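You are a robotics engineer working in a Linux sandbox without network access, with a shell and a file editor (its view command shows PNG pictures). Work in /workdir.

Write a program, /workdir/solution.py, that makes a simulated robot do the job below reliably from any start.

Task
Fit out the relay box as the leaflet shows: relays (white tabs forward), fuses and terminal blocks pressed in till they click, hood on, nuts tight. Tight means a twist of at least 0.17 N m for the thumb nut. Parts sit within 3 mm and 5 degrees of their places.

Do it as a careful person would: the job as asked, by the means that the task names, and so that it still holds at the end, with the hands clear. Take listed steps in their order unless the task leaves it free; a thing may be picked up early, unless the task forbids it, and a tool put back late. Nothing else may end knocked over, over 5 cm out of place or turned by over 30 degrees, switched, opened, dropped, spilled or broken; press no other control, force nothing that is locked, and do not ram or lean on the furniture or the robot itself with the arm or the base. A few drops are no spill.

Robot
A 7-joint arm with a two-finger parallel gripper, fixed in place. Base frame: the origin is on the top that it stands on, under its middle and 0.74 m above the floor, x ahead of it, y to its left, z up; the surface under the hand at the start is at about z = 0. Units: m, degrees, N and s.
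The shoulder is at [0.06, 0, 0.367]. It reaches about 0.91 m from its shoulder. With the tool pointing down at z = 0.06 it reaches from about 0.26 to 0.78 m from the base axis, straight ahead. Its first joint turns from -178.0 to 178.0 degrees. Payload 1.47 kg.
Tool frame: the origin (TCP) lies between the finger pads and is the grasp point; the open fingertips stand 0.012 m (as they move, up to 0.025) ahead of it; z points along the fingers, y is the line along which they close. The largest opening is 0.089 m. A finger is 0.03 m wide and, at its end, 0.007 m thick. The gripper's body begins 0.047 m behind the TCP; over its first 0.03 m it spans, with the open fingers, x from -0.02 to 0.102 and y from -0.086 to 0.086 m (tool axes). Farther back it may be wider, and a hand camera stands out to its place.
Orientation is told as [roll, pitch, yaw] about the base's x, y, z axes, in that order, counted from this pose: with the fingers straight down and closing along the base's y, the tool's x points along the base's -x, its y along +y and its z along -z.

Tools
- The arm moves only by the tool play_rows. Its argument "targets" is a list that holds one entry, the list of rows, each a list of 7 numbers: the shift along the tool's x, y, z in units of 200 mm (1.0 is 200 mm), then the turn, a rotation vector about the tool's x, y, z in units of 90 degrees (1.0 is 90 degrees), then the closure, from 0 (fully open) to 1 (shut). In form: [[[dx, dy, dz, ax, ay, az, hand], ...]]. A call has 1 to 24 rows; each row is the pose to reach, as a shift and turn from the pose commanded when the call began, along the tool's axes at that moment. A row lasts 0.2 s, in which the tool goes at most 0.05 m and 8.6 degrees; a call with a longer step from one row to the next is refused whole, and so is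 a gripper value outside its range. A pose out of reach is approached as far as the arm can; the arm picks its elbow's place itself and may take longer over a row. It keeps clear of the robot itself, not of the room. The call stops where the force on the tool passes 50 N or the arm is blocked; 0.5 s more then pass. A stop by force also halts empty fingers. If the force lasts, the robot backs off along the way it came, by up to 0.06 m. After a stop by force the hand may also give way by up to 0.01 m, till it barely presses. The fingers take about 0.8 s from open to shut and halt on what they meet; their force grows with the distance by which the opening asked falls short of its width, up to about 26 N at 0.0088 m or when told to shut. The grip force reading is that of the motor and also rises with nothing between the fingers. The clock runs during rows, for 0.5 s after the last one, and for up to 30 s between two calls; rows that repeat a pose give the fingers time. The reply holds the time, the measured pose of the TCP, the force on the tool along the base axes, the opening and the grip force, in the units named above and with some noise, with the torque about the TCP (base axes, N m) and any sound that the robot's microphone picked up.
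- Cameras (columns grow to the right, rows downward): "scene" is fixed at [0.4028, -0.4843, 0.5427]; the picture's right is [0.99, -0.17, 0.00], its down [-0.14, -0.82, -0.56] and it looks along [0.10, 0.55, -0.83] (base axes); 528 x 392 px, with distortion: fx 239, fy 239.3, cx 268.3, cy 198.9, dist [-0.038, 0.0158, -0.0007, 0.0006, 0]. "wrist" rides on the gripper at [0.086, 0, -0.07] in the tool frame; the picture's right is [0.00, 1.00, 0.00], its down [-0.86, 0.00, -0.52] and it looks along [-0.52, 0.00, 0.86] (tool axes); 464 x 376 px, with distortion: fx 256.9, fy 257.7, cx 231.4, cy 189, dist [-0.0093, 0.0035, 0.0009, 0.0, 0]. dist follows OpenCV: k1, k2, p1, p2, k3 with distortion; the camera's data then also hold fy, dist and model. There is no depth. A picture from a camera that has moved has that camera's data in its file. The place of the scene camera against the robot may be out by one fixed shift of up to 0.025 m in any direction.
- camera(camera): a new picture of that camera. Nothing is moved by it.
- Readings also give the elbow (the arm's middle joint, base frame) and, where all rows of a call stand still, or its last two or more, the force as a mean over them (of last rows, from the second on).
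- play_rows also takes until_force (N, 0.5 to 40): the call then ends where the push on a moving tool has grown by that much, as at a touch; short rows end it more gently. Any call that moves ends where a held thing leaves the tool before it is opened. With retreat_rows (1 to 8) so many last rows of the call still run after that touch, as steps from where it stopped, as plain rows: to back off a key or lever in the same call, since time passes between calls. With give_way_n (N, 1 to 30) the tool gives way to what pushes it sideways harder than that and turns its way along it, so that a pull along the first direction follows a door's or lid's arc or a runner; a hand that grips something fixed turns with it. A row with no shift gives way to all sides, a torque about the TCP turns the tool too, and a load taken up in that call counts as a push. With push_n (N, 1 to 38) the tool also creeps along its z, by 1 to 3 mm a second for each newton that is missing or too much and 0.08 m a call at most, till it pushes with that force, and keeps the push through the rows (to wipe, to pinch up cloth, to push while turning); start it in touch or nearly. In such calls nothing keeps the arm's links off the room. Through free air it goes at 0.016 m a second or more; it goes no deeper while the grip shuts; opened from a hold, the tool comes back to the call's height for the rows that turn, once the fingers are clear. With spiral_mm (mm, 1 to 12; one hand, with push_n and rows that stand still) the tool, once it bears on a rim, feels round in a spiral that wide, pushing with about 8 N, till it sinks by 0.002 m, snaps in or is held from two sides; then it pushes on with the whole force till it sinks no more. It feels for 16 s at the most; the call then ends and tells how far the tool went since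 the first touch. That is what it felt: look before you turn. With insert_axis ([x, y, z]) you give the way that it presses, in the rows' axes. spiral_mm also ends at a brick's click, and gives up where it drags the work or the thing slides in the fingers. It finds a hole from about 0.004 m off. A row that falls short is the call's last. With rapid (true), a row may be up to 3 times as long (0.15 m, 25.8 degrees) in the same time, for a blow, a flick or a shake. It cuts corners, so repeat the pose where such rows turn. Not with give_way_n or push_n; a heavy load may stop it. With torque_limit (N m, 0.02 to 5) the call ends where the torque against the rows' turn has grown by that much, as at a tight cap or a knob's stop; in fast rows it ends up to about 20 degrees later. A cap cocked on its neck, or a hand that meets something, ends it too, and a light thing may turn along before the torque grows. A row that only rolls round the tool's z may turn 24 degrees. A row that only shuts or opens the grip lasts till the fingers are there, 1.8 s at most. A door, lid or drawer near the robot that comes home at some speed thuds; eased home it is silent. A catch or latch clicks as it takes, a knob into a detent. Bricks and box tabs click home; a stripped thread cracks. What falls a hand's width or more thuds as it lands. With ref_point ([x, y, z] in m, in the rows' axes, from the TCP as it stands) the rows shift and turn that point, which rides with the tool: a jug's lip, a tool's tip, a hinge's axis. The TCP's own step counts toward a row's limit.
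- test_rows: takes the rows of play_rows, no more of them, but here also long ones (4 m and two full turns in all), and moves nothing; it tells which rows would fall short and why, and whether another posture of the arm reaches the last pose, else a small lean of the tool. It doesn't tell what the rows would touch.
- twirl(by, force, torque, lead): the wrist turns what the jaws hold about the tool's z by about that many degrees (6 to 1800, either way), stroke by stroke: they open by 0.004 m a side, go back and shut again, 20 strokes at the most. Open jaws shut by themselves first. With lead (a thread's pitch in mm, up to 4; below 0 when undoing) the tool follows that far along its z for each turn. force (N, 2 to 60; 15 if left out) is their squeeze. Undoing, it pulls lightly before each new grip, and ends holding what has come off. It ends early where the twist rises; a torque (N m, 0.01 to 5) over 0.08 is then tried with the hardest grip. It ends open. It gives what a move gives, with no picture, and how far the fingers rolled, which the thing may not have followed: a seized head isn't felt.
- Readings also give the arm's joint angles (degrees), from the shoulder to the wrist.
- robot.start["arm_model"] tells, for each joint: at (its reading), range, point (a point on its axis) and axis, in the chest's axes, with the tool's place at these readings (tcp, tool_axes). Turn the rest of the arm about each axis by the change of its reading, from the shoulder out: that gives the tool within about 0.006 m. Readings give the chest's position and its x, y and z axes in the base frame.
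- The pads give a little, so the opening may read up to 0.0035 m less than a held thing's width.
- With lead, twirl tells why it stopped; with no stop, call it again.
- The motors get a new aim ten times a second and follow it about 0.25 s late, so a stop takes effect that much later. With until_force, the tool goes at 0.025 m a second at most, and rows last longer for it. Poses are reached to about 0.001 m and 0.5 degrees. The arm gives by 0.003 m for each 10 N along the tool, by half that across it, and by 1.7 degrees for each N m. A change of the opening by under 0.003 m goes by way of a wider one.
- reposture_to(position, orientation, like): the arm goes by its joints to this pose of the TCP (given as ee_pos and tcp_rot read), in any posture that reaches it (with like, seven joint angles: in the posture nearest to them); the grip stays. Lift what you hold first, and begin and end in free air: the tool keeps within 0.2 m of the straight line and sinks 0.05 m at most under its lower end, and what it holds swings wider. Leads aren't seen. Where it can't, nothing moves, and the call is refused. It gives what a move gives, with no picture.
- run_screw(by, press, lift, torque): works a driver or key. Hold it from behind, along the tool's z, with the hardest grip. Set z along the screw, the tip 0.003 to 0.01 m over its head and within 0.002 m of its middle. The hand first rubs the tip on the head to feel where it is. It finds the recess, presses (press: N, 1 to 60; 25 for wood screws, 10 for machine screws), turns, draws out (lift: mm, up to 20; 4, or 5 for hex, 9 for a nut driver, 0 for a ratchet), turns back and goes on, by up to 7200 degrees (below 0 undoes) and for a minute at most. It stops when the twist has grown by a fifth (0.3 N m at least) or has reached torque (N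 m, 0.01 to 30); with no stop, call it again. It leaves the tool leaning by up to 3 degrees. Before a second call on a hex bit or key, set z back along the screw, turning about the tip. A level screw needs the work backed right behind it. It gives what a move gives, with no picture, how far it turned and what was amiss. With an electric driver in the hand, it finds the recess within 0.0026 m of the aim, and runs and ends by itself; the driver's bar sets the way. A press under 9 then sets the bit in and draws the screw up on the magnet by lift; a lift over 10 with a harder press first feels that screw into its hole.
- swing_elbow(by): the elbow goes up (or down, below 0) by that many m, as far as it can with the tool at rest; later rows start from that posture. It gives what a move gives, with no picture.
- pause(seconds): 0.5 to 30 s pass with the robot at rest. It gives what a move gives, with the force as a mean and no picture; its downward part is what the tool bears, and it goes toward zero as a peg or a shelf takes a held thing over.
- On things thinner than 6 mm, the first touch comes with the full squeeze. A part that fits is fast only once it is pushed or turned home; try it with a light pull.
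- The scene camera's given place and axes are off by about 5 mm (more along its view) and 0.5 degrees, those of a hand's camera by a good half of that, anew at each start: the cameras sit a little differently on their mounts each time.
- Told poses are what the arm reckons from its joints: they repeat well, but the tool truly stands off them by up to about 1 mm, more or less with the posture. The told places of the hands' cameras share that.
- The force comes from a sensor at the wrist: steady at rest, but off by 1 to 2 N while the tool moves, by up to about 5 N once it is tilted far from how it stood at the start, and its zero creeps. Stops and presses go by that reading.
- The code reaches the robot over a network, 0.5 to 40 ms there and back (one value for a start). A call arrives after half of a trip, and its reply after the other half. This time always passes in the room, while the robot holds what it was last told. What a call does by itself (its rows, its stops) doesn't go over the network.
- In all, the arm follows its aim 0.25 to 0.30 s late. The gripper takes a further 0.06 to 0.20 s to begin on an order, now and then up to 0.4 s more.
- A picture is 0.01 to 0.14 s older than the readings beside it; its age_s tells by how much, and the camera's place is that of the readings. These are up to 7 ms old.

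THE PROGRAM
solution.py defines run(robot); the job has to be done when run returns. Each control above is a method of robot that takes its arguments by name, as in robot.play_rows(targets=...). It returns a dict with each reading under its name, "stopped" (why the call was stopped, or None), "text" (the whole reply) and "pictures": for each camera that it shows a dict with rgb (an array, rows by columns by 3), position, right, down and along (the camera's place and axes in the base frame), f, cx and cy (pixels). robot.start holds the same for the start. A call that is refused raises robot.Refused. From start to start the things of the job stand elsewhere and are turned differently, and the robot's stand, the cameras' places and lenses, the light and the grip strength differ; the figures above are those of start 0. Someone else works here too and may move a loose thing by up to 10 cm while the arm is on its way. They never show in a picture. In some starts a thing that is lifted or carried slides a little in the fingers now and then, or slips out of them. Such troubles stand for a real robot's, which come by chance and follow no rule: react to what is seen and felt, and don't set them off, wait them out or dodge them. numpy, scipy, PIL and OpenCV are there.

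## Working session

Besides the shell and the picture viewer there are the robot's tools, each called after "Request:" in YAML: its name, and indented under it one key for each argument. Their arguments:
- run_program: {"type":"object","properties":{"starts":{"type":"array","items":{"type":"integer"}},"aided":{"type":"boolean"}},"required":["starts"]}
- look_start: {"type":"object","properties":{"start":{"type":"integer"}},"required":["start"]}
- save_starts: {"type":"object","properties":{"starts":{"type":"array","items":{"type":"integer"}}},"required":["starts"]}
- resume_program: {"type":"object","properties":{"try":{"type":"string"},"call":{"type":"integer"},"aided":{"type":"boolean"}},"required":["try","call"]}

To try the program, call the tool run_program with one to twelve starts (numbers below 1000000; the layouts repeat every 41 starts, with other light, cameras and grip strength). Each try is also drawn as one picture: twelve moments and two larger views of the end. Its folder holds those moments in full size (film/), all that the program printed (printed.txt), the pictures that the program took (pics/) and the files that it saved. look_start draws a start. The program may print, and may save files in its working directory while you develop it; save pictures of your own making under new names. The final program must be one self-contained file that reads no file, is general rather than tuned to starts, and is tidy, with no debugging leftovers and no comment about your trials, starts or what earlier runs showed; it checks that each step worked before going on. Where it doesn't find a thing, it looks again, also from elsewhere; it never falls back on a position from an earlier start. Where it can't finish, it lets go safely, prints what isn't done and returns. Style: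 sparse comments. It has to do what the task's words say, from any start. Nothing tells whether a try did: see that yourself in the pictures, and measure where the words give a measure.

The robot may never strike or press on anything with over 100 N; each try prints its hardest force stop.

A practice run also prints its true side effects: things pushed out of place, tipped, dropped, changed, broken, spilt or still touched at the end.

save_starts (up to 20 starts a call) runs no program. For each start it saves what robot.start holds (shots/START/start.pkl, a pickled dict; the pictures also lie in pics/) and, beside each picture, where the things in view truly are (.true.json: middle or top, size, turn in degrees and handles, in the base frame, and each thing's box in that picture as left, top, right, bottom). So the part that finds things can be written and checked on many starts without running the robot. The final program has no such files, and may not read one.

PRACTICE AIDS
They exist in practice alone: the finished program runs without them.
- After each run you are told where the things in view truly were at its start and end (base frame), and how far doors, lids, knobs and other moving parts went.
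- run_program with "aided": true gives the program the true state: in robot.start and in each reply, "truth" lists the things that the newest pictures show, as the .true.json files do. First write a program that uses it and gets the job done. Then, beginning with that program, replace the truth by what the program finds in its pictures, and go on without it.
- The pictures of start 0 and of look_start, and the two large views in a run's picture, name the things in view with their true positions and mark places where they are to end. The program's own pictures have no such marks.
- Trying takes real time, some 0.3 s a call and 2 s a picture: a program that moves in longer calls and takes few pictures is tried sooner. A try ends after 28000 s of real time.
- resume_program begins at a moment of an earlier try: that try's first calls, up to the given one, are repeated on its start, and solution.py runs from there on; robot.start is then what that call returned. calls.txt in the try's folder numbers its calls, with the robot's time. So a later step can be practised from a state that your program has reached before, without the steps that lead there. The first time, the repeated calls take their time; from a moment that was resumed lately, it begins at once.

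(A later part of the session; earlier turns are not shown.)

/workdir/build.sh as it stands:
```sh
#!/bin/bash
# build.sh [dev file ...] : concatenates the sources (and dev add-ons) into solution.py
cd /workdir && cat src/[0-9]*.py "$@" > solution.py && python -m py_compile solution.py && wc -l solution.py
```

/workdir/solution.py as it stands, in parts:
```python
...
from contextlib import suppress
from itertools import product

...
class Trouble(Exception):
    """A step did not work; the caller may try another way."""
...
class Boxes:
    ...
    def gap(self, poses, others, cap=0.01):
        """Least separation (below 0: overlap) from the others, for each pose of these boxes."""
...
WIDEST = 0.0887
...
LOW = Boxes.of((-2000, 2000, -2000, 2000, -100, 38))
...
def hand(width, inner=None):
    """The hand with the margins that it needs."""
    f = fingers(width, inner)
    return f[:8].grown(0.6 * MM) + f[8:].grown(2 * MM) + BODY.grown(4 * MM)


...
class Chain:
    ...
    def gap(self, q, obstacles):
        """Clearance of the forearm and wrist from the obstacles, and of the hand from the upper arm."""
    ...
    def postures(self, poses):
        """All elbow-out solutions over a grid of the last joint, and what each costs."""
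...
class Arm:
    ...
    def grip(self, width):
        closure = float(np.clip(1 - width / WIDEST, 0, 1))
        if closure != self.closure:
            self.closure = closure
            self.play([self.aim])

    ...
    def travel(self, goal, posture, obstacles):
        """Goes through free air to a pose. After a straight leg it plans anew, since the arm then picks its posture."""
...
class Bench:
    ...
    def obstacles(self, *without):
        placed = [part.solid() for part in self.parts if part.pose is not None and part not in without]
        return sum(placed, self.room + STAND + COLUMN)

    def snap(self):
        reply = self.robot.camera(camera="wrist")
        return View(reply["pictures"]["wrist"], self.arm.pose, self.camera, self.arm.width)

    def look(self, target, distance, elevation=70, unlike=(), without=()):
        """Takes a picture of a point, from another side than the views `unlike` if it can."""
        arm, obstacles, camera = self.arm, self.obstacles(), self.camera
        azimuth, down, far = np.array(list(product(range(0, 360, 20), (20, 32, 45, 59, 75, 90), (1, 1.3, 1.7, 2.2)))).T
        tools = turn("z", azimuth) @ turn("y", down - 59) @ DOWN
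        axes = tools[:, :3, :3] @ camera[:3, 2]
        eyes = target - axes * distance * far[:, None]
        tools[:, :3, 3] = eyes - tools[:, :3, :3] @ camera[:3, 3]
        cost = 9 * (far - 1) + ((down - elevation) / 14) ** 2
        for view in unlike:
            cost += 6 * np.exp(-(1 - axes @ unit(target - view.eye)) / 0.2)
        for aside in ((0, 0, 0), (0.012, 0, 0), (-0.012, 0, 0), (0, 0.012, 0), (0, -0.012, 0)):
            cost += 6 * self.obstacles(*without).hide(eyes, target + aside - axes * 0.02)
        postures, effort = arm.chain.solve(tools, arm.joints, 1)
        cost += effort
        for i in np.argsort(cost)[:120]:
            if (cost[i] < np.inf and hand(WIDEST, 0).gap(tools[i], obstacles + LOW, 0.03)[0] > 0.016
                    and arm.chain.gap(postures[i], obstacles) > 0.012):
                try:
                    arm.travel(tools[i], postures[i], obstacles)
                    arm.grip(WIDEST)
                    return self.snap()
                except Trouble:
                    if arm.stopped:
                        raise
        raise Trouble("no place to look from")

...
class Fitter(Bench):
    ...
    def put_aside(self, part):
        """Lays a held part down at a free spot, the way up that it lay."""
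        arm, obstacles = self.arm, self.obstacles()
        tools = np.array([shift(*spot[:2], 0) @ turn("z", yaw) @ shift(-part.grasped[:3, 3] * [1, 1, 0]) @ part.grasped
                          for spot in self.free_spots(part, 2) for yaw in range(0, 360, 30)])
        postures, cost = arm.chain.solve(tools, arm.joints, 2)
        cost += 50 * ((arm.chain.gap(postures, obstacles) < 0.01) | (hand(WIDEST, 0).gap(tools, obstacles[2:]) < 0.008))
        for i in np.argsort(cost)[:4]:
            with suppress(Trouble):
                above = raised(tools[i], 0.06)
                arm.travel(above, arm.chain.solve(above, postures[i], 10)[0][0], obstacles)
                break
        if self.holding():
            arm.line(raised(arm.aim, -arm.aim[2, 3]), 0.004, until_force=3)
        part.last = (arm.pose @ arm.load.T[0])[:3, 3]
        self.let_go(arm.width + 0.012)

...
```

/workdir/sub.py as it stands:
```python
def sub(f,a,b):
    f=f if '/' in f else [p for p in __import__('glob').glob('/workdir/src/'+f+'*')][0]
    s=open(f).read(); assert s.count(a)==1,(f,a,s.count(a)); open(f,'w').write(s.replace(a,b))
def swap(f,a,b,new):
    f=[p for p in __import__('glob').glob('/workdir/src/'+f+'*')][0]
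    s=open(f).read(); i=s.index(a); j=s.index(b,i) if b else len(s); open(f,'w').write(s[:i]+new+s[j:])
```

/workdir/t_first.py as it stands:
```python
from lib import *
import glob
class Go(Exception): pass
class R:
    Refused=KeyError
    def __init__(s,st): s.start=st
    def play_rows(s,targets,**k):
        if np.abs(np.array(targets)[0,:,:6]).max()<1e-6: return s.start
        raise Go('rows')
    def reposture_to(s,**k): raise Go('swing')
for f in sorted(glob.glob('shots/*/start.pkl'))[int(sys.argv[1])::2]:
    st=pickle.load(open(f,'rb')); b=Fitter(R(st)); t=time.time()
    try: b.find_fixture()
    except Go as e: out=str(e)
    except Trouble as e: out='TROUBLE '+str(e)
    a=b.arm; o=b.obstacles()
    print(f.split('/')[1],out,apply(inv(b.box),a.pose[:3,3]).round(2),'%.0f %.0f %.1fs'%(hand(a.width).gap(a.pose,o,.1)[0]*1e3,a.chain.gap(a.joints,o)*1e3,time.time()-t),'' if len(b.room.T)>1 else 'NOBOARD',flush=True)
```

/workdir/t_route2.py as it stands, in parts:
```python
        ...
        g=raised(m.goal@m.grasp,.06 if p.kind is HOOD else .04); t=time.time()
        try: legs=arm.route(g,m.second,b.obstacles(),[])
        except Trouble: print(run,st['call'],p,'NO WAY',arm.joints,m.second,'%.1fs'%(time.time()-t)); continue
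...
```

```bash
cd /workdir; cat > /tmp/e5.py <<'E'
import sys; sys.path.insert(0,'/workdir')
from sub import *
sub('70','''        cost += 50 * ((arm.chain.gap(postures, obstacles) < 0.01) | (hand(WIDEST, 0).gap(tools, obstacles[2:]) < 0.008))''',
'''        room = np.minimum(arm.chain.gap(postures, obstacles), (hand(WIDEST, 0) + arm.load).gap(tools, obstacles[2:]))
        cost += 50 * (room < 0.008)''')
swap('50','''        for i in np.argsort(cost)[:120]:''','''        raise Trouble("no place to look from")''','''        clear = (i for i in np.argsort(cost)[:120] if cost[i] < np.inf and arm.chain.gap(postures[i], obstacles) > 0.012
                 and hand(WIDEST, 0).gap(tools[i], obstacles + LOW, 0.03)[0] > 0.016)
        for i in islice(clear, 15):
            try:
                arm.travel(tools[i], postures[i], obstacles)
                arm.grip(WIDEST)
                return self.snap()
            except Trouble:
                if arm.stopped:
                    raise
''')
sub('10','from itertools import product','from itertools import islice, product')
E
python /tmp/e5.py; sed -i 's/b.obstacles(),\[\])/b.obstacles(),[],False)/' t_route2.py; export OMP_NUM_THREADS=1 OPENBLAS_NUM_THREADS=1; python t_route2.py 020_start96 020_start111 | cut -c1-220; python t_first.py 0 | grep -c "swing\|rows"; ./build.sh dev/log.py; cp solution.py keep_021.py
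```

```text
96 96 orange relay seat  0.2s ease 33 (31 41) [  1.  18.   2. 141.  -1.  21.  26.] line z130 | [ 53.  22.  -5. 125.   3.  34.  46.] tilt0 | line z112
96 328 white fuse stand REF 0.2s ease 23 (37 25) [ 78.  45.   4. 163.  15. -69.   6.] line z130 | [ -23.   26.    3.  147. -103.  -41.  170.] tilt47 | line z83
11 64 orange relay seat  0.1s ease 27 (19 33) [-26.  10.   0. 158.   1.  13.  70.] line z130 | [  9.  16.  -1. 138.   1.  26. -38.] tilt1
11 176 yellow fuse stand  0.2s ease 17 (37 35) [-74.  59.  -5. 135. -71. -65. -14.] line z134 | [-29.  25.  10. 105.   8.  77.  22.] tilt67 | line z82
11 240 purple fuse stand  0.2s ease 18 (48 25) [-21.  39.  -1. 113. -38.  56. -30.] line z180 | [  3.  44.  -1. 119.  60. -40. -18.] tilt50 | line z80
43
1884 solution.py
```

Request:
run_program:
  starts: [184,188,200,178,193,197,198,201,175,164,169,172]

```text
start 184: the program ran to its end; ended at 1163 s after 536 calls; force stops 0; side effects: none; picture: runs/024_start184/film.png
truly, at the start (base frame, m): clear hood middle [0.375, -0.043, 0.044], turned -103.0 degrees; blue relay middle [0.439, -0.68, 0.026], turned 60.0 degrees; orange relay middle [0.51, -0.57, 0.008], turned 163.0 degrees; orange relay middle [0.275, -0.614, 0.026], turned -11.0 degrees; blue relay middle [0.269, -0.52, 0.026], turned -29.0 degrees; red fuse middle [0.46, -0.512, 0.013], turned -170.0 degrees; yellow fuse middle [0.462, -0.359, 0.013], turned -146.0 degrees; purple fuse middle [0.064, -0.48, 0.005], turned -36.0 degrees; white fuse middle [0.127, -0.24, 0.005], turned -177.0 degrees; six-way terminal block middle [0.191, -0.401, 0.021], turned 69.0 degrees; three-way terminal block middle [0.307, -0.672, 0.021], turned 34.0 degrees; five-way terminal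 block middle [0.352, -0.52, 0.015], turned -55.0 degrees; four-way terminal block middle [0.243, -0.681, 0.021], turned -178.0 degrees; thumb nut middle [0.182, -0.304, 0.015], turned -135.0 degrees; thumb nut middle [0.212, -0.19, 0.015], turned 26.0 degrees; relay box leaflet middle [0.588, -0.32, 0.133], turned -90.0 degrees
truly, at the end (base frame, m): clear hood middle [0.357, -0.32, 0.063], turned -90.0 degrees; blue relay middle [0.382, -0.266, 0.047], turned -90.0 degrees; orange relay middle [0.382, -0.338, 0.047], turned -90.0 degrees; orange relay middle [0.382, -0.302, 0.047], turned -90.0 degrees; blue relay middle [0.382, -0.374, 0.047], turned -90.0 degrees; red fuse middle [0.337, -0.266, 0.044], turned -90.0 degrees; yellow fuse middle [0.337, -0.302, 0.044], turned -90.0 degrees; purple fuse middle [0.337, -0.338, 0.044], turned -90.0 degrees; white fuse middle [0.337, -0.374, 0.044], turned -90.0 degrees; six-way terminal block middle [0.286, -0.245, 0.042], turned 90.0 degrees; three-way terminal block middle [0.286, -0.298, 0.042], turned 90.0 degrees; five-way terminal block middle [0.286, -0.349, 0.042], turned -90.0 degrees; four-way terminal block middle [0.286, -0.4, 0.042], turned 90.0 degrees; thumb nut middle [0.356, -0.407, 0.082], turned -144.0 degrees; thumb nut middle [0.356, -0.233, 0.082], turned -133.0 degrees; relay box base middle [0.339, -0.32, 0.047], turned -90.0 degrees
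[536] The relay box is fitted out.

start 188: the program ran to its end; ended at 1270 s after 565 calls; force stops 0; side effects: none; picture: runs/024_start188/film.png
truly, at the start (base frame, m): clear hood middle [0.311, 0.205, 0.044], turned -45.0 degrees; blue relay middle [0.819, -0.173, 0.026], turned -160.0 degrees; orange relay middle [0.331, -0.089, 0.026], turned -25.0 degrees; orange relay middle [0.53, 0.112, 0.026], turned -104.0 degrees; blue relay middle [0.819, -0.092, 0.018], turned -22.0 degrees; red fuse middle [0.71, -0.236, 0.013], turned -164.0 degrees; yellow fuse middle [0.568, -0.182, 0.013], turned -64.0 degrees; purple fuse middle [0.56, -0.105, 0.017], turned -50.0 degrees; white fuse middle [0.533, -0.157, 0.013], turned -127.0 degrees; six-way terminal block middle [0.716, -0.282, 0.021], turned 46.0 degrees; three-way terminal block middle [0.208, -0.03, 0.013], turned -71.0 degrees; five-way terminal block middle [0.776, -0.139, 0.021], turned 155.0 degrees; four-way terminal block middle [0.603, 0.04, 0.021], turned 49.0 degrees; thumb nut middle [0.274, 0.047, 0.015], turned 21.0 degrees; thumb nut middle [0.316, 0.018, 0.015], turned -43.0 degrees; relay box leaflet middle [0.642, 0.189, 0.133], turned -45.0 degrees
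truly, at the end (base frame, m): clear hood middle [0.478, 0.026, 0.063], turned -45.0 degrees; blue relay middle [0.535, 0.006, 0.047], turned -45.0 degrees; orange relay middle [0.484, 0.057, 0.047], turned -45.0 degrees; orange relay middle [0.509, 0.032, 0.047], turned -45.0 degrees; blue relay middle [0.458, 0.082, 0.047], turned -45.0 degrees; red fuse middle [0.426, 0.05, 0.044], turned -45.0 degrees; yellow fuse middle [0.451, 0.025, 0.044], turned -45.0 degrees; purple fuse middle [0.477, -0.001, 0.044], turned 135.0 degrees; white fuse middle [0.502, -0.026, 0.044], turned -45.0 degrees; six-way terminal block middle [0.376, 0.03, 0.042], turned -45.0 degrees; three-way terminal block middle [0.413, -0.008, 0.042], turned -45.0 degrees; five-way terminal block middle [0.449, -0.044, 0.042], turned 135.0 degrees; four-way terminal block middle [0.485, -0.08, 0.042], turned 135.0 degrees; thumb nut middle [0.54, -0.035, 0.082], turned -11.0 degrees; thumb nut middle [0.417, 0.088, 0.082], turned -64.0 degrees; relay box base middle [0.466, 0.014, 0.047], turned -45.0 degrees
[565] The relay box is fitted out.

start 200: the program ran to its end; ended at 1303 s after 618 calls; force stops 0; side effects: none; picture: runs/024_start200/film.png
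truly, at the start (base frame, m): clear hood middle [0.311, 0.205, 0.044], turned -45.0 degrees; blue relay middle [0.642, -0.003, 0.026], turned -17.0 degrees; orange relay middle [0.474, 0.153, 0.026], turned 159.0 degrees; orange relay middle [0.696, -0.35, 0.014], turned -76.0 degrees; blue relay middle [0.778, -0.134, 0.026], turned 22.0 degrees; red fuse middle [0.686, -0.291, 0.013], turned -11.0 degrees; yellow fuse middle [0.531, -0.381, 0.005], turned -109.0 degrees; purple fuse middle [0.723, -0.235, 0.013], turned 97.0 degrees; white fuse middle [0.381, -0.051, 0.013], turned 114.0 degrees; six-way terminal block middle [0.617, -0.237, 0.021], turned 95.0 degrees; three-way terminal block middle [0.621, -0.064, 0.022], turned -146.0 degrees; five-way terminal block middle [0.578, 0.049, 0.021], turned 155.0 degrees; four-way terminal block middle [0.407, -0.121, 0.021], turned -58.0 degrees; thumb nut middle [0.224, 0.018, 0.015], turned 168.0 degrees; thumb nut middle [0.532, 0.114, 0.015], turned 97.0 degrees; relay box base middle [0.467, 0.014, 0.047], turned -45.0 degrees
truly, at the end (base frame, m): clear hood middle [0.48, 0.025, 0.063], turned -45.0 degrees; blue relay middle [0.536, 0.006, 0.047], turned -45.0 degrees; orange relay middle [0.485, 0.057, 0.047], turned -45.0 degrees; orange relay middle [0.51, 0.032, 0.047], turned -45.0 degrees; blue relay middle [0.46, 0.083, 0.047], turned -45.0 degrees; red fuse middle [0.427, 0.051, 0.044], turned -45.0 degrees; yellow fuse middle [0.452, 0.025, 0.044], turned -45.0 degrees; purple fuse middle [0.478, 0.0, 0.044], turned -45.0 degrees; white fuse middle [0.503, -0.026, 0.044], turned -45.0 degrees; six-way terminal block middle [0.377, 0.03, 0.042], turned 135.0 degrees; three-way terminal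 block middle [0.414, -0.007, 0.042], turned 135.0 degrees; five-way terminal block middle [0.45, -0.044, 0.042], turned 135.0 degrees; four-way terminal block middle [0.486, -0.08, 0.042], turned -45.0 degrees; thumb nut middle [0.54, -0.035, 0.082], turned -147.0 degrees; thumb nut middle [0.418, 0.088, 0.082], turned 124.0 degrees; relay box base middle [0.467, 0.014, 0.047], turned -45.0 degrees
[531] black nut: no clear way
[545] black nut: the fingers met something
[558] black nut: the fingers met something
[571] black nut: the fingers met something
[589] black nut: no clear way
[618] The relay box is fitted out.

start 178: the program ran to its end; ended at 1250 s after 538 calls; force stops 0; side effects: none; picture: runs/024_start178/film.png
truly, at the start (base frame, m): clear hood middle [0.402, 0.672, 0.044], turned 89.0 degrees; blue relay middle [0.223, -0.029, 0.018], turned -91.0 degrees; orange relay middle [0.451, 0.424, 0.026], turned -152.0 degrees; orange relay middle [0.474, 0.019, 0.026], turned -113.0 degrees; blue relay middle [0.492, 0.106, 0.018], turned 22.0 degrees; red fuse middle [0.394, 0.039, 0.013], turned -149.0 degrees; yellow fuse middle [0.152, 0.513, 0.01], turned 5.0 degrees; purple fuse middle [0.183, 0.115, 0.013], turned 95.0 degrees; white fuse middle [0.193, 0.395, 0.013], turned -118.0 degrees; six-way terminal block middle [0.095, 0.284, 0.013], turned -45.0 degrees; three-way terminal block middle [0.21, 0.283, 0.021], turned -15.0 degrees; five-way terminal block middle [0.233, 0.099, 0.021], turned -91.0 degrees; four-way terminal block middle [0.459, 0.151, 0.021], turned 94.0 degrees; thumb nut middle [0.213, 0.595, 0.015], turned 61.0 degrees; thumb nut middle [0.091, 0.358, 0.007], turned -107.0 degrees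; relay box base middle [0.34, 0.38, 0.047], turned -90.0 degrees
truly, at the end (base frame, m): clear hood middle [0.357, 0.379, 0.063], turned 90.0 degrees; blue relay middle [0.383, 0.326, 0.047], turned -90.0 degrees; orange relay middle [0.383, 0.398, 0.047], turned -90.0 degrees; orange relay middle [0.383, 0.362, 0.047], turned -90.0 degrees; blue relay middle [0.383, 0.434, 0.047], turned -90.0 degrees; red fuse middle [0.337, 0.434, 0.044], turned -90.0 degrees; yellow fuse middle [0.337, 0.398, 0.044], turned -90.0 degrees; purple fuse middle [0.337, 0.362, 0.044], turned 90.0 degrees; white fuse middle [0.337, 0.326, 0.044], turned -90.0 degrees; six-way terminal block middle [0.287, 0.455, 0.042], turned -90.0 degrees; three-way terminal block middle [0.287, 0.402, 0.042], turned 90.0 degrees; five-way terminal block middle [0.287, 0.351, 0.042], turned 90.0 degrees; four-way terminal block middle [0.287, 0.3, 0.042], turned 90.0 degrees; thumb nut middle [0.357, 0.467, 0.082], turned 11.0 degrees; thumb nut middle [0.357, 0.293, 0.082], turned 168.0 degrees; relay box base middle [0.34, 0.38, 0.047], turned -90.0 degrees
[261] purple fuse: the held thing left the tool; the commanded pose is now the measured one
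[538] The relay box is fitted out.

start 193: the program ran to its end; ended at 1251 s after 585 calls; force stops 0; side effects: none; picture: runs/024_start193/film.png
truly, at the start (base frame, m): clear hood middle [0.326, 0.241, 0.044], turned 151.0 degrees; blue relay middle [0.619, 0.029, 0.026], turned 54.0 degrees; orange relay middle [0.356, -0.142, 0.018], turned 175.0 degrees; orange relay middle [0.612, -0.317, 0.026], turned 48.0 degrees; blue relay middle [0.709, -0.245, 0.026], turned -5.0 degrees; red fuse middle [0.357, -0.22, 0.005], turned 162.0 degrees; yellow fuse middle [0.485, 0.166, 0.013], turned -83.0 degrees; purple fuse middle [0.774, -0.168, 0.013], turned 82.0 degrees; white fuse middle [0.697, -0.307, 0.013], turned 96.0 degrees; six-way terminal block middle [0.72, -0.057, 0.021], turned -39.0 degrees; three-way terminal block middle [0.332, 0.066, 0.021], turned -111.0 degrees; five-way terminal block middle [0.419, -0.107, 0.021], turned -121.0 degrees; four-way terminal block middle [0.823, -0.188, 0.021], turned -68.0 degrees; thumb nut middle [0.284, -0.143, 0.007], turned -177.0 degrees; thumb nut middle [0.317, 0.014, 0.015], turned -42.0 degrees; relay box base middle [0.467, 0.014, 0.047], turned -45.0 degrees
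truly, at the end (base frame, m): clear hood middle [0.478, 0.026, 0.063], turned 135.0 degrees; blue relay middle [0.535, 0.006, 0.047], turned -45.0 degrees; orange relay middle [0.484, 0.057, 0.047], turned -45.0 degrees; orange relay middle [0.509, 0.031, 0.047], turned -45.0 degrees; blue relay middle [0.459, 0.082, 0.047], turned -45.0 degrees; red fuse middle [0.426, 0.05, 0.044], turned 135.0 degrees; yellow fuse middle [0.451, 0.025, 0.044], turned -45.0 degrees; purple fuse middle [0.477, -0.001, 0.044], turned 135.0 degrees; white fuse middle [0.502, -0.026, 0.044], turned -45.0 degrees; six-way terminal block middle [0.376, 0.029, 0.042], turned 135.0 degrees; three-way terminal block middle [0.413, -0.008, 0.042], turned 135.0 degrees; five-way terminal block middle [0.449, -0.044, 0.042], turned 135.0 degrees; four-way terminal block middle [0.485, -0.08, 0.042], turned -45.0 degrees; thumb nut middle [0.417, 0.087, 0.082], turned 161.0 degrees; thumb nut middle [0.54, -0.036, 0.082], turned -67.0 degrees; relay box base middle [0.466, 0.014, 0.047], turned -45.0 degrees
[99] orange relay: the held thing left the tool; the commanded pose is now the measured one
[585] The relay box is fitted out.

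start 197: the program ran to its end; ended at 1251 s after 563 calls; force stops 0; side effects: none; picture: runs/024_start197/film.png
truly, at the start (base frame, m): clear hood middle [0.316, 0.138, 0.044], turned -139.0 degrees; blue relay middle [0.61, 0.032, 0.026], turned 23.0 degrees; orange relay middle [0.711, -0.257, 0.026], turned 50.0 degrees; orange relay middle [0.541, -0.235, 0.026], turned -114.0 degrees; blue relay middle [0.794, -0.209, 0.026], turned -133.0 degrees; red fuse middle [0.416, -0.085, 0.013], turned -35.0 degrees; yellow fuse middle [0.499, -0.197, 0.016], turned 45.0 degrees; purple fuse middle [0.625, -0.41, 0.009], turned 73.0 degrees; white fuse middle [0.382, -0.047, 0.013], turned -70.0 degrees; six-way terminal block middle [0.771, -0.1, 0.021], turned 80.0 degrees; three-way terminal block middle [0.498, 0.124, 0.021], turned -78.0 degrees; five-way terminal block middle [0.709, -0.114, 0.021], turned -156.0 degrees; four-way terminal block middle [0.654, -0.238, 0.021], turned -118.0 degrees; thumb nut middle [0.563, 0.071, 0.015], turned 0.0 degrees; thumb nut middle [0.405, -0.134, 0.015], turned 134.0 degrees; relay box leaflet middle [0.642, 0.189, 0.133], turned -45.0 degrees
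truly, at the end (base frame, m): clear hood middle [0.479, 0.025, 0.063], turned 135.0 degrees; blue relay middle [0.535, 0.006, 0.047], turned -45.0 degrees; orange relay middle [0.509, 0.031, 0.047], turned -45.0 degrees; orange relay middle [0.484, 0.057, 0.047], turned -45.0 degrees; blue relay middle [0.459, 0.082, 0.047], turned -45.0 degrees; red fuse middle [0.426, 0.05, 0.044], turned -45.0 degrees; yellow fuse middle [0.452, 0.025, 0.044], turned 135.0 degrees; purple fuse middle [0.477, -0.001, 0.044], turned 135.0 degrees; white fuse middle [0.503, -0.026, 0.044], turned -45.0 degrees; six-way terminal block middle [0.376, 0.029, 0.042], turned 135.0 degrees; three-way terminal block middle [0.413, -0.008, 0.042], turned -45.0 degrees; five-way terminal block middle [0.449, -0.044, 0.042], turned 135.0 degrees; four-way terminal block middle [0.485, -0.08, 0.042], turned 135.0 degrees; thumb nut middle [0.54, -0.036, 0.082], turned 42.0 degrees; thumb nut middle [0.417, 0.087, 0.082], turned 133.0 degrees; relay box base middle [0.466, 0.014, 0.047], turned -45.0 degrees
truly, parts that move: brown mailer left inner wall turns from 90 (shut) to 0 (open) degrees: 0 at the start, 0 to 0 on the way, 0 at the end
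[298] purple fuse: it slipped out of the fingers
[300] purple fuse: the held thing left the tool; the commanded pose is now the measured one
[563] The relay box is fitted out.

start 198: the program ran to its end; ended at 1286 s after 593 calls; force stops 0; side effects: none; picture: runs/024_start198/film.png
truly, at the start (base frame, m): clear hood middle [0.138, 0.339, 0.044], turned -87.0 degrees; blue relay middle [0.51, 0.361, 0.016], turned -34.0 degrees; orange relay middle [0.636, 0.473, 0.026], turned 58.0 degrees; orange relay middle [0.7, 0.368, 0.026], turned 14.0 degrees; blue relay middle [0.614, 0.185, 0.026], turned 39.0 degrees; red fuse middle [0.541, 0.182, 0.013], turned -47.0 degrees; yellow fuse middle [0.481, 0.167, 0.013], turned -173.0 degrees; purple fuse middle [0.556, 0.458, 0.013], turned -166.0 degrees; white fuse middle [0.339, 0.097, 0.005], turned -25.0 degrees; six-way terminal block middle [0.639, 0.117, 0.013], turned 27.0 degrees; three-way terminal block middle [0.694, 0.286, 0.021], turned 69.0 degrees; five-way terminal block middle [0.668, 0.43, 0.021], turned -7.0 degrees; four-way terminal block middle [0.431, 0.142, 0.007], turned 177.0 degrees; thumb nut middle [0.321, 0.22, 0.015], turned 82.0 degrees; thumb nut middle [0.195, 0.148, 0.008], turned -153.0 degrees; relay box base middle [0.32, 0.34, 0.047], turned 0.0 degrees
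truly, at the end (base frame, m): clear hood middle [0.321, 0.357, 0.063], turned 180.0 degrees; blue relay middle [0.375, 0.382, 0.047], turned 0.0 degrees; orange relay middle [0.339, 0.382, 0.047], turned 0.0 degrees; orange relay middle [0.303, 0.382, 0.047], turned 0.0 degrees; blue relay middle [0.267, 0.382, 0.047], turned 0.0 degrees; red fuse middle [0.267, 0.337, 0.044], turned 0.0 degrees; yellow fuse middle [0.303, 0.337, 0.044], turned 180.0 degrees; purple fuse middle [0.339, 0.337, 0.044], turned 0.0 degrees; white fuse middle [0.375, 0.337, 0.044], turned 0.0 degrees; six-way terminal block middle [0.246, 0.286, 0.042], turned 0.0 degrees; three-way terminal block middle [0.299, 0.286, 0.042], turned 0.0 degrees; five-way terminal block middle [0.35, 0.286, 0.042], turned 0.0 degrees; four-way terminal block middle [0.401, 0.286, 0.042], turned 180.0 degrees; thumb nut middle [0.408, 0.356, 0.082], turned 57.0 degrees; thumb nut middle [0.234, 0.356, 0.082], turned 167.0 degrees; relay box base middle [0.321, 0.339, 0.047], turned 0.0 degrees
[375] 4-way block: it slipped out of the fingers
[414] 3-way block: the held thing left the tool; the commanded pose is now the measured one
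[593] The relay box is fitted out.

start 201: the program ran to its end; ended at 1188 s after 550 calls; force stops 0; side effects: none; picture: runs/024_start201/film.png
truly, at the start (base frame, m): clear hood middle [0.7, 0.184, 0.044], turned -135.0 degrees; blue relay middle [0.38, 0.231, 0.018], turned -97.0 degrees; orange relay middle [0.382, -0.119, 0.016], turned -125.0 degrees; orange relay middle [0.325, -0.17, 0.026], turned 101.0 degrees; blue relay middle [0.176, -0.014, 0.018], turned -51.0 degrees; red fuse middle [0.214, -0.065, 0.013], turned 114.0 degrees; yellow fuse middle [0.381, -0.286, 0.013], turned 66.0 degrees; purple fuse middle [0.424, -0.162, 0.018], turned -17.0 degrees; white fuse middle [0.214, -0.158, 0.013], turned 117.0 degrees; six-way terminal block middle [0.342, 0.043, 0.021], turned 3.0 degrees; three-way terminal block middle [0.212, -0.256, 0.013], turned 34.0 degrees; five-way terminal block middle [0.419, 0.083, 0.021], turned 31.0 degrees; four-way terminal block middle [0.327, 0.1, 0.021], turned -92.0 degrees; thumb nut middle [0.661, 0.022, 0.015], turned -169.0 degrees; thumb nut middle [0.726, 0.085, 0.015], turned 78.0 degrees; relay box base middle [0.509, 0.028, 0.047], turned -135.0 degrees
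truly, at the end (base frame, m): clear hood middle [0.521, 0.016, 0.063], turned -135.0 degrees; blue relay middle [0.577, 0.036, 0.047], turned -135.0 degrees; orange relay middle [0.527, -0.015, 0.047], turned -135.0 degrees; orange relay middle [0.552, 0.01, 0.047], turned -135.0 degrees; blue relay middle [0.501, -0.04, 0.047], turned -135.0 degrees; red fuse middle [0.545, 0.068, 0.044], turned 45.0 degrees; yellow fuse middle [0.52, 0.043, 0.044], turned -135.0 degrees; purple fuse middle [0.494, 0.017, 0.044], turned 45.0 degrees; white fuse middle [0.468, -0.008, 0.044], turned 45.0 degrees; six-way terminal block middle [0.524, 0.118, 0.042], turned 44.0 degrees; three-way terminal block middle [0.487, 0.081, 0.042], turned 45.0 degrees; five-way terminal block middle [0.451, 0.045, 0.042], turned 45.0 degrees; four-way terminal block middle [0.415, 0.009, 0.042], turned -135.0 degrees; thumb nut middle [0.582, 0.077, 0.082], turned 164.0 degrees; thumb nut middle [0.459, -0.046, 0.082], turned 30.0 degrees; relay box base middle [0.509, 0.028, 0.047], turned -135.0 degrees
[550] The relay box is fitted out.

start 175: the program ran to its end; ended at 1433 s after 758 calls; force stops 0; side effects: none; picture: runs/024_start175/film.png
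truly, at the start (base frame, m): clear hood middle [0.075, 0.365, 0.044], turned 0.0 degrees; blue relay middle [0.737, 0.298, 0.017], turned 83.0 degrees; orange relay middle [0.337, 0.188, 0.026], turned 156.0 degrees; orange relay middle [0.469, 0.341, 0.026], turned -78.0 degrees; blue relay middle [0.651, 0.325, 0.026], turned 76.0 degrees; red fuse middle [0.632, 0.364, 0.013], turned -122.0 degrees; yellow fuse middle [0.681, 0.279, 0.013], turned -159.0 degrees; purple fuse middle [0.382, 0.166, 0.013], turned 13.0 degrees; white fuse middle [0.691, 0.474, 0.013], turned -19.0 degrees; six-way terminal block middle [0.584, 0.275, 0.021], turned -79.0 degrees; three-way terminal block middle [0.175, 0.204, 0.021], turned -99.0 degrees; five-way terminal block middle [0.709, 0.168, 0.021], turned 79.0 degrees; four-way terminal block middle [0.504, 0.268, 0.021], turned 172.0 degrees; thumb nut middle [0.136, 0.461, 0.015], turned -156.0 degrees; thumb nut middle [0.039, 0.265, 0.015], turned 164.0 degrees
truly, at the end (base frame, m): clear hood middle [0.075, 0.365, 0.044], turned 0.0 degrees; blue relay middle [0.375, 0.383, 0.047], turned 0.0 degrees; orange relay middle [0.303, 0.383, 0.047], turned 0.0 degrees; orange relay middle [0.339, 0.383, 0.047], turned 0.0 degrees; blue relay middle [0.266, 0.383, 0.047], turned 0.0 degrees; red fuse middle [0.266, 0.338, 0.044], turned 0.0 degrees; yellow fuse middle [0.302, 0.337, 0.044], turned 180.0 degrees; purple fuse middle [0.338, 0.338, 0.044], turned 180.0 degrees; white fuse middle [0.691, 0.475, 0.013], turned -18.0 degrees; six-way terminal block middle [0.584, 0.275, 0.021], turned -79.0 degrees; three-way terminal block middle [0.175, 0.204, 0.021], turned -99.0 degrees; five-way terminal block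 middle [0.709, 0.168, 0.021], turned 79.0 degrees; four-way terminal block middle [0.504, 0.268, 0.021], turned 172.0 degrees; thumb nut middle [0.136, 0.461, 0.015], turned -156.0 degrees; thumb nut middle [0.039, 0.265, 0.015], turned 164.0 degrees; relay kit board middle [0.32, 0.32, 0.009], turned 0.0 degrees
[186] orange relay: the held thing left the tool; the commanded pose is now the measured one
[236] red fuse: it slipped out of the fingers
[428] white fuse: it could not be made out
[517] white fuse: it could not be made out
[557] white fuse: it was not found
[597] white fuse: it was not found
[637] white fuse: it was not found
[677] white fuse: it was not found
[717] white fuse: it was not found
[757] white fuse: it was not found
[758] Not fitted: hood, 4-way block, 6-way block, 3-way block, 5-way block, black nut, black nut, white fuse

start 164: the program ran to its end; ended at 1079 s after 470 calls; force stops 0; side effects: none; picture: runs/024_start164/film.png
truly, at the start (base frame, m): clear hood middle [0.346, 0.17, 0.044], turned -45.0 degrees; blue relay middle [0.662, -0.035, 0.026], turned 177.0 degrees; orange relay middle [0.618, -0.335, 0.026], turned -103.0 degrees; orange relay middle [0.711, -0.156, 0.026], turned -33.0 degrees; blue relay middle [0.627, 0.019, 0.026], turned 101.0 degrees; red fuse middle [0.529, -0.373, 0.005], turned 128.0 degrees; yellow fuse middle [0.326, -0.013, 0.013], turned 62.0 degrees; purple fuse middle [0.484, -0.308, 0.005], turned 109.0 degrees; white fuse middle [0.766, -0.149, 0.013], turned -156.0 degrees; six-way terminal block middle [0.659, -0.382, 0.021], turned 41.0 degrees; three-way terminal block middle [0.566, -0.335, 0.021], turned 160.0 degrees; five-way terminal block middle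 [0.717, -0.33, 0.021], turned 133.0 degrees; four-way terminal block middle [0.365, -0.093, 0.021], turned 103.0 degrees; thumb nut middle [0.315, -0.101, 0.009], turned -64.0 degrees; thumb nut middle [0.274, -0.022, 0.015], turned 48.0 degrees; relay box base middle [0.502, -0.021, 0.047], turned -45.0 degrees
truly, at the end (base frame, m): clear hood middle [0.515, -0.01, 0.063], turned -45.0 degrees; blue relay middle [0.571, -0.03, 0.047], turned -45.0 degrees; orange relay middle [0.545, -0.004, 0.047], turned -45.0 degrees; orange relay middle [0.52, 0.021, 0.047], turned -45.0 degrees; blue relay middle [0.495, 0.047, 0.047], turned -45.0 degrees; red fuse middle [0.462, 0.015, 0.044], turned -45.0 degrees; yellow fuse middle [0.487, -0.011, 0.044], turned -45.0 degrees; purple fuse middle [0.513, -0.036, 0.044], turned -45.0 degrees; white fuse middle [0.538, -0.062, 0.044], turned -45.0 degrees; six-way terminal block middle [0.412, -0.006, 0.042], turned -45.0 degrees; three-way terminal block middle [0.449, -0.043, 0.042], turned 135.0 degrees; five-way terminal block middle [0.485, -0.079, 0.042], turned 135.0 degrees; four-way terminal block middle [0.521, -0.116, 0.042], turned 135.0 degrees; thumb nut middle [0.575, -0.071, 0.082], turned -108.0 degrees; thumb nut middle [0.453, 0.052, 0.082], turned 66.0 degrees; relay box base middle [0.502, -0.022, 0.047], turned -45.0 degrees
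[470] The relay box is fitted out.

start 169: the program ran to its end; ended at 1152 s after 516 calls; force stops 0; side effects: none; picture: runs/024_start169/film.png
truly, at the start (base frame, m): clear hood middle [0.276, 0.24, 0.044], turned -45.0 degrees; blue relay middle [0.509, -0.158, 0.026], turned 167.0 degrees; orange relay middle [0.41, -0.14, 0.026], turned 100.0 degrees; orange relay middle [0.702, -0.237, 0.026], turned 91.0 degrees; blue relay middle [0.642, -0.232, 0.026], turned -115.0 degrees; red fuse middle [0.497, 0.154, 0.013], turned 73.0 degrees; yellow fuse middle [0.231, -0.094, 0.005], turned -35.0 degrees; purple fuse middle [0.444, -0.196, 0.013], turned -170.0 degrees; white fuse middle [0.659, -0.052, 0.013], turned 31.0 degrees; six-way terminal block middle [0.74, -0.18, 0.021], turned 145.0 degrees; three-way terminal block middle [0.75, -0.072, 0.021], turned 85.0 degrees; five-way terminal block middle [0.518, -0.335, 0.007], turned 136.0 degrees; four-way terminal block middle [0.591, 0.045, 0.021], turned -62.0 degrees; thumb nut middle [0.214, 0.062, 0.015], turned -140.0 degrees; thumb nut middle [0.248, 0.035, 0.015], turned 21.0 degrees; relay box base middle [0.431, 0.05, 0.047], turned -45.0 degrees
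truly, at the end (base frame, m): clear hood middle [0.444, 0.062, 0.063], turned -45.0 degrees; blue relay middle [0.5, 0.042, 0.047], turned -45.0 degrees; orange relay middle [0.475, 0.067, 0.047], turned -45.0 degrees; orange relay middle [0.449, 0.093, 0.047], turned -45.0 degrees; blue relay middle [0.424, 0.118, 0.047], turned -45.0 degrees; red fuse middle [0.391, 0.086, 0.044], turned 135.0 degrees; yellow fuse middle [0.417, 0.061, 0.044], turned -45.0 degrees; purple fuse middle [0.442, 0.035, 0.044], turned 135.0 degrees; white fuse middle [0.468, 0.01, 0.044], turned -45.0 degrees; six-way terminal block middle [0.341, 0.066, 0.042], turned 135.0 degrees; three-way terminal block middle [0.378, 0.028, 0.042], turned 135.0 degrees; five-way terminal block middle [0.414, -0.008, 0.042], turned -45.0 degrees; four-way terminal block middle [0.45, -0.044, 0.042], turned -45.0 degrees; thumb nut middle [0.505, 0.0, 0.082], turned 149.0 degrees; thumb nut middle [0.382, 0.123, 0.082], turned 27.0 degrees; relay box base middle [0.431, 0.05, 0.047], turned -45.0 degrees
[516] The relay box is fitted out.

start 172: the program ran to its end; ended at 1088 s after 472 calls; force stops 0; side effects: none; picture: runs/024_start172/film.png
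truly, at the start (base frame, m): clear hood middle [0.276, 0.24, 0.044], turned -45.0 degrees; blue relay middle [0.444, -0.168, 0.026], turned 31.0 degrees; orange relay middle [0.64, -0.224, 0.026], turned 77.0 degrees; orange relay middle [0.639, -0.145, 0.026], turned -64.0 degrees; blue relay middle [0.683, -0.211, 0.026], turned -130.0 degrees; red fuse middle [0.547, -0.177, 0.013], turned 55.0 degrees; yellow fuse middle [0.674, -0.295, 0.01], turned 135.0 degrees; purple fuse middle [0.747, -0.099, 0.013], turned -110.0 degrees; white fuse middle [0.588, -0.218, 0.013], turned -146.0 degrees; six-way terminal block middle [0.576, 0.066, 0.021], turned 170.0 degrees; three-way terminal block middle [0.329, -0.063, 0.021], turned -48.0 degrees; five-way terminal block middle [0.575, -0.298, 0.021], turned 82.0 degrees; four-way terminal block middle [0.339, -0.018, 0.021], turned -86.0 degrees; thumb nut middle [0.195, -0.09, 0.007], turned 41.0 degrees; thumb nut middle [0.27, 0.027, 0.015], turned -92.0 degrees; address label middle [0.696, -0.393, 0.075], turned -45.0 degrees
truly, at the end (base frame, m): clear hood middle [0.443, 0.062, 0.063], turned -45.0 degrees; blue relay middle [0.424, 0.118, 0.047], turned -45.0 degrees; orange relay middle [0.475, 0.067, 0.047], turned -45.0 degrees; orange relay middle [0.449, 0.093, 0.047], turned -45.0 degrees; blue relay middle [0.5, 0.042, 0.047], turned -45.0 degrees; red fuse middle [0.391, 0.086, 0.044], turned -45.0 degrees; yellow fuse middle [0.417, 0.06, 0.044], turned 135.0 degrees; purple fuse middle [0.442, 0.035, 0.044], turned -45.0 degrees; white fuse middle [0.467, 0.009, 0.044], turned -45.0 degrees; six-way terminal block middle [0.341, 0.065, 0.042], turned 135.0 degrees; three-way terminal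 block middle [0.378, 0.028, 0.042], turned -44.0 degrees; five-way terminal block middle [0.414, -0.008, 0.042], turned 135.0 degrees; four-way terminal block middle [0.45, -0.044, 0.042], turned -45.0 degrees; thumb nut middle [0.505, 0.0, 0.082], turned 143.0 degrees; thumb nut middle [0.382, 0.123, 0.082], turned -140.0 degrees; relay box base middle [0.431, 0.05, 0.047], turned -45.0 degrees
[238] purple fuse: it slipped out of the fingers
[240] purple fuse: stopped in row 1: the held thing left the tool; the commanded pose is now the measured one
[472] The relay box is fitted out.
```

```bash
cd /workdir; ls; wc -l src/*
```

```text
__pycache__
a.txt
b.txt
base0.py
box0.pkl
build.sh
cal.pkl
cal1.0.pkl
cal2.2.pkl
cal3.pkl
col.pkl
crop.py
dev
fitbox.py
fitparts.py
keep_016.py
keep_017.py
keep_018.py
keep_019.py
keep_020.py
keep_021.py
layouts.py
lg.py
lib.py
mont.py
parts.pkl
pics
rd.py
runs
shots
solution.py
src
src_old1
start0
stock.pkl
sub.py
survey.py
survey2.py
t_38.py
t_47.py
t_49.py
t_56.py
t_67.py
t_bias.py
t_blk.py
t_board.py
t_cal.py
t_cal2.py
t_col.py
t_crop.py
t_ev.py
t_expo.py
t_face.py
t_fing.py
t_first.py
t_first2.py
t_geo.py
t_h0.py
t_held.py
t_hit.py
t_hood.py
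t_hood2.py
t_hz.py
t_ik.py
t_insp.py
t_leaf.py
t_leaf2.py
t_leaf3.py
t_nutcol.py
t_part.py
t_pic.py
t_plan.py
t_planner.py
t_post.py
t_ref.py
t_rep.py
t_rep2.py
t_rep3.py
t_rep4.py
t_rep5.py
t_rep6.py
t_room.py
t_route.py
t_route2.py
t_show.py
t_slide.py
t_spot.py
t_stock.py
t_stock2.py
t_there.py
t_tilts.py
t_w2.py
t_white.py
v
vis0.py
  184 src/10_geom.py
  333 src/20_arm.py
  144 src/30_shapes.py
  359 src/40_vision.py
  251 src/50_bench.py
  152 src/60_plan.py
  392 src/70_job.py
 1815 total
```

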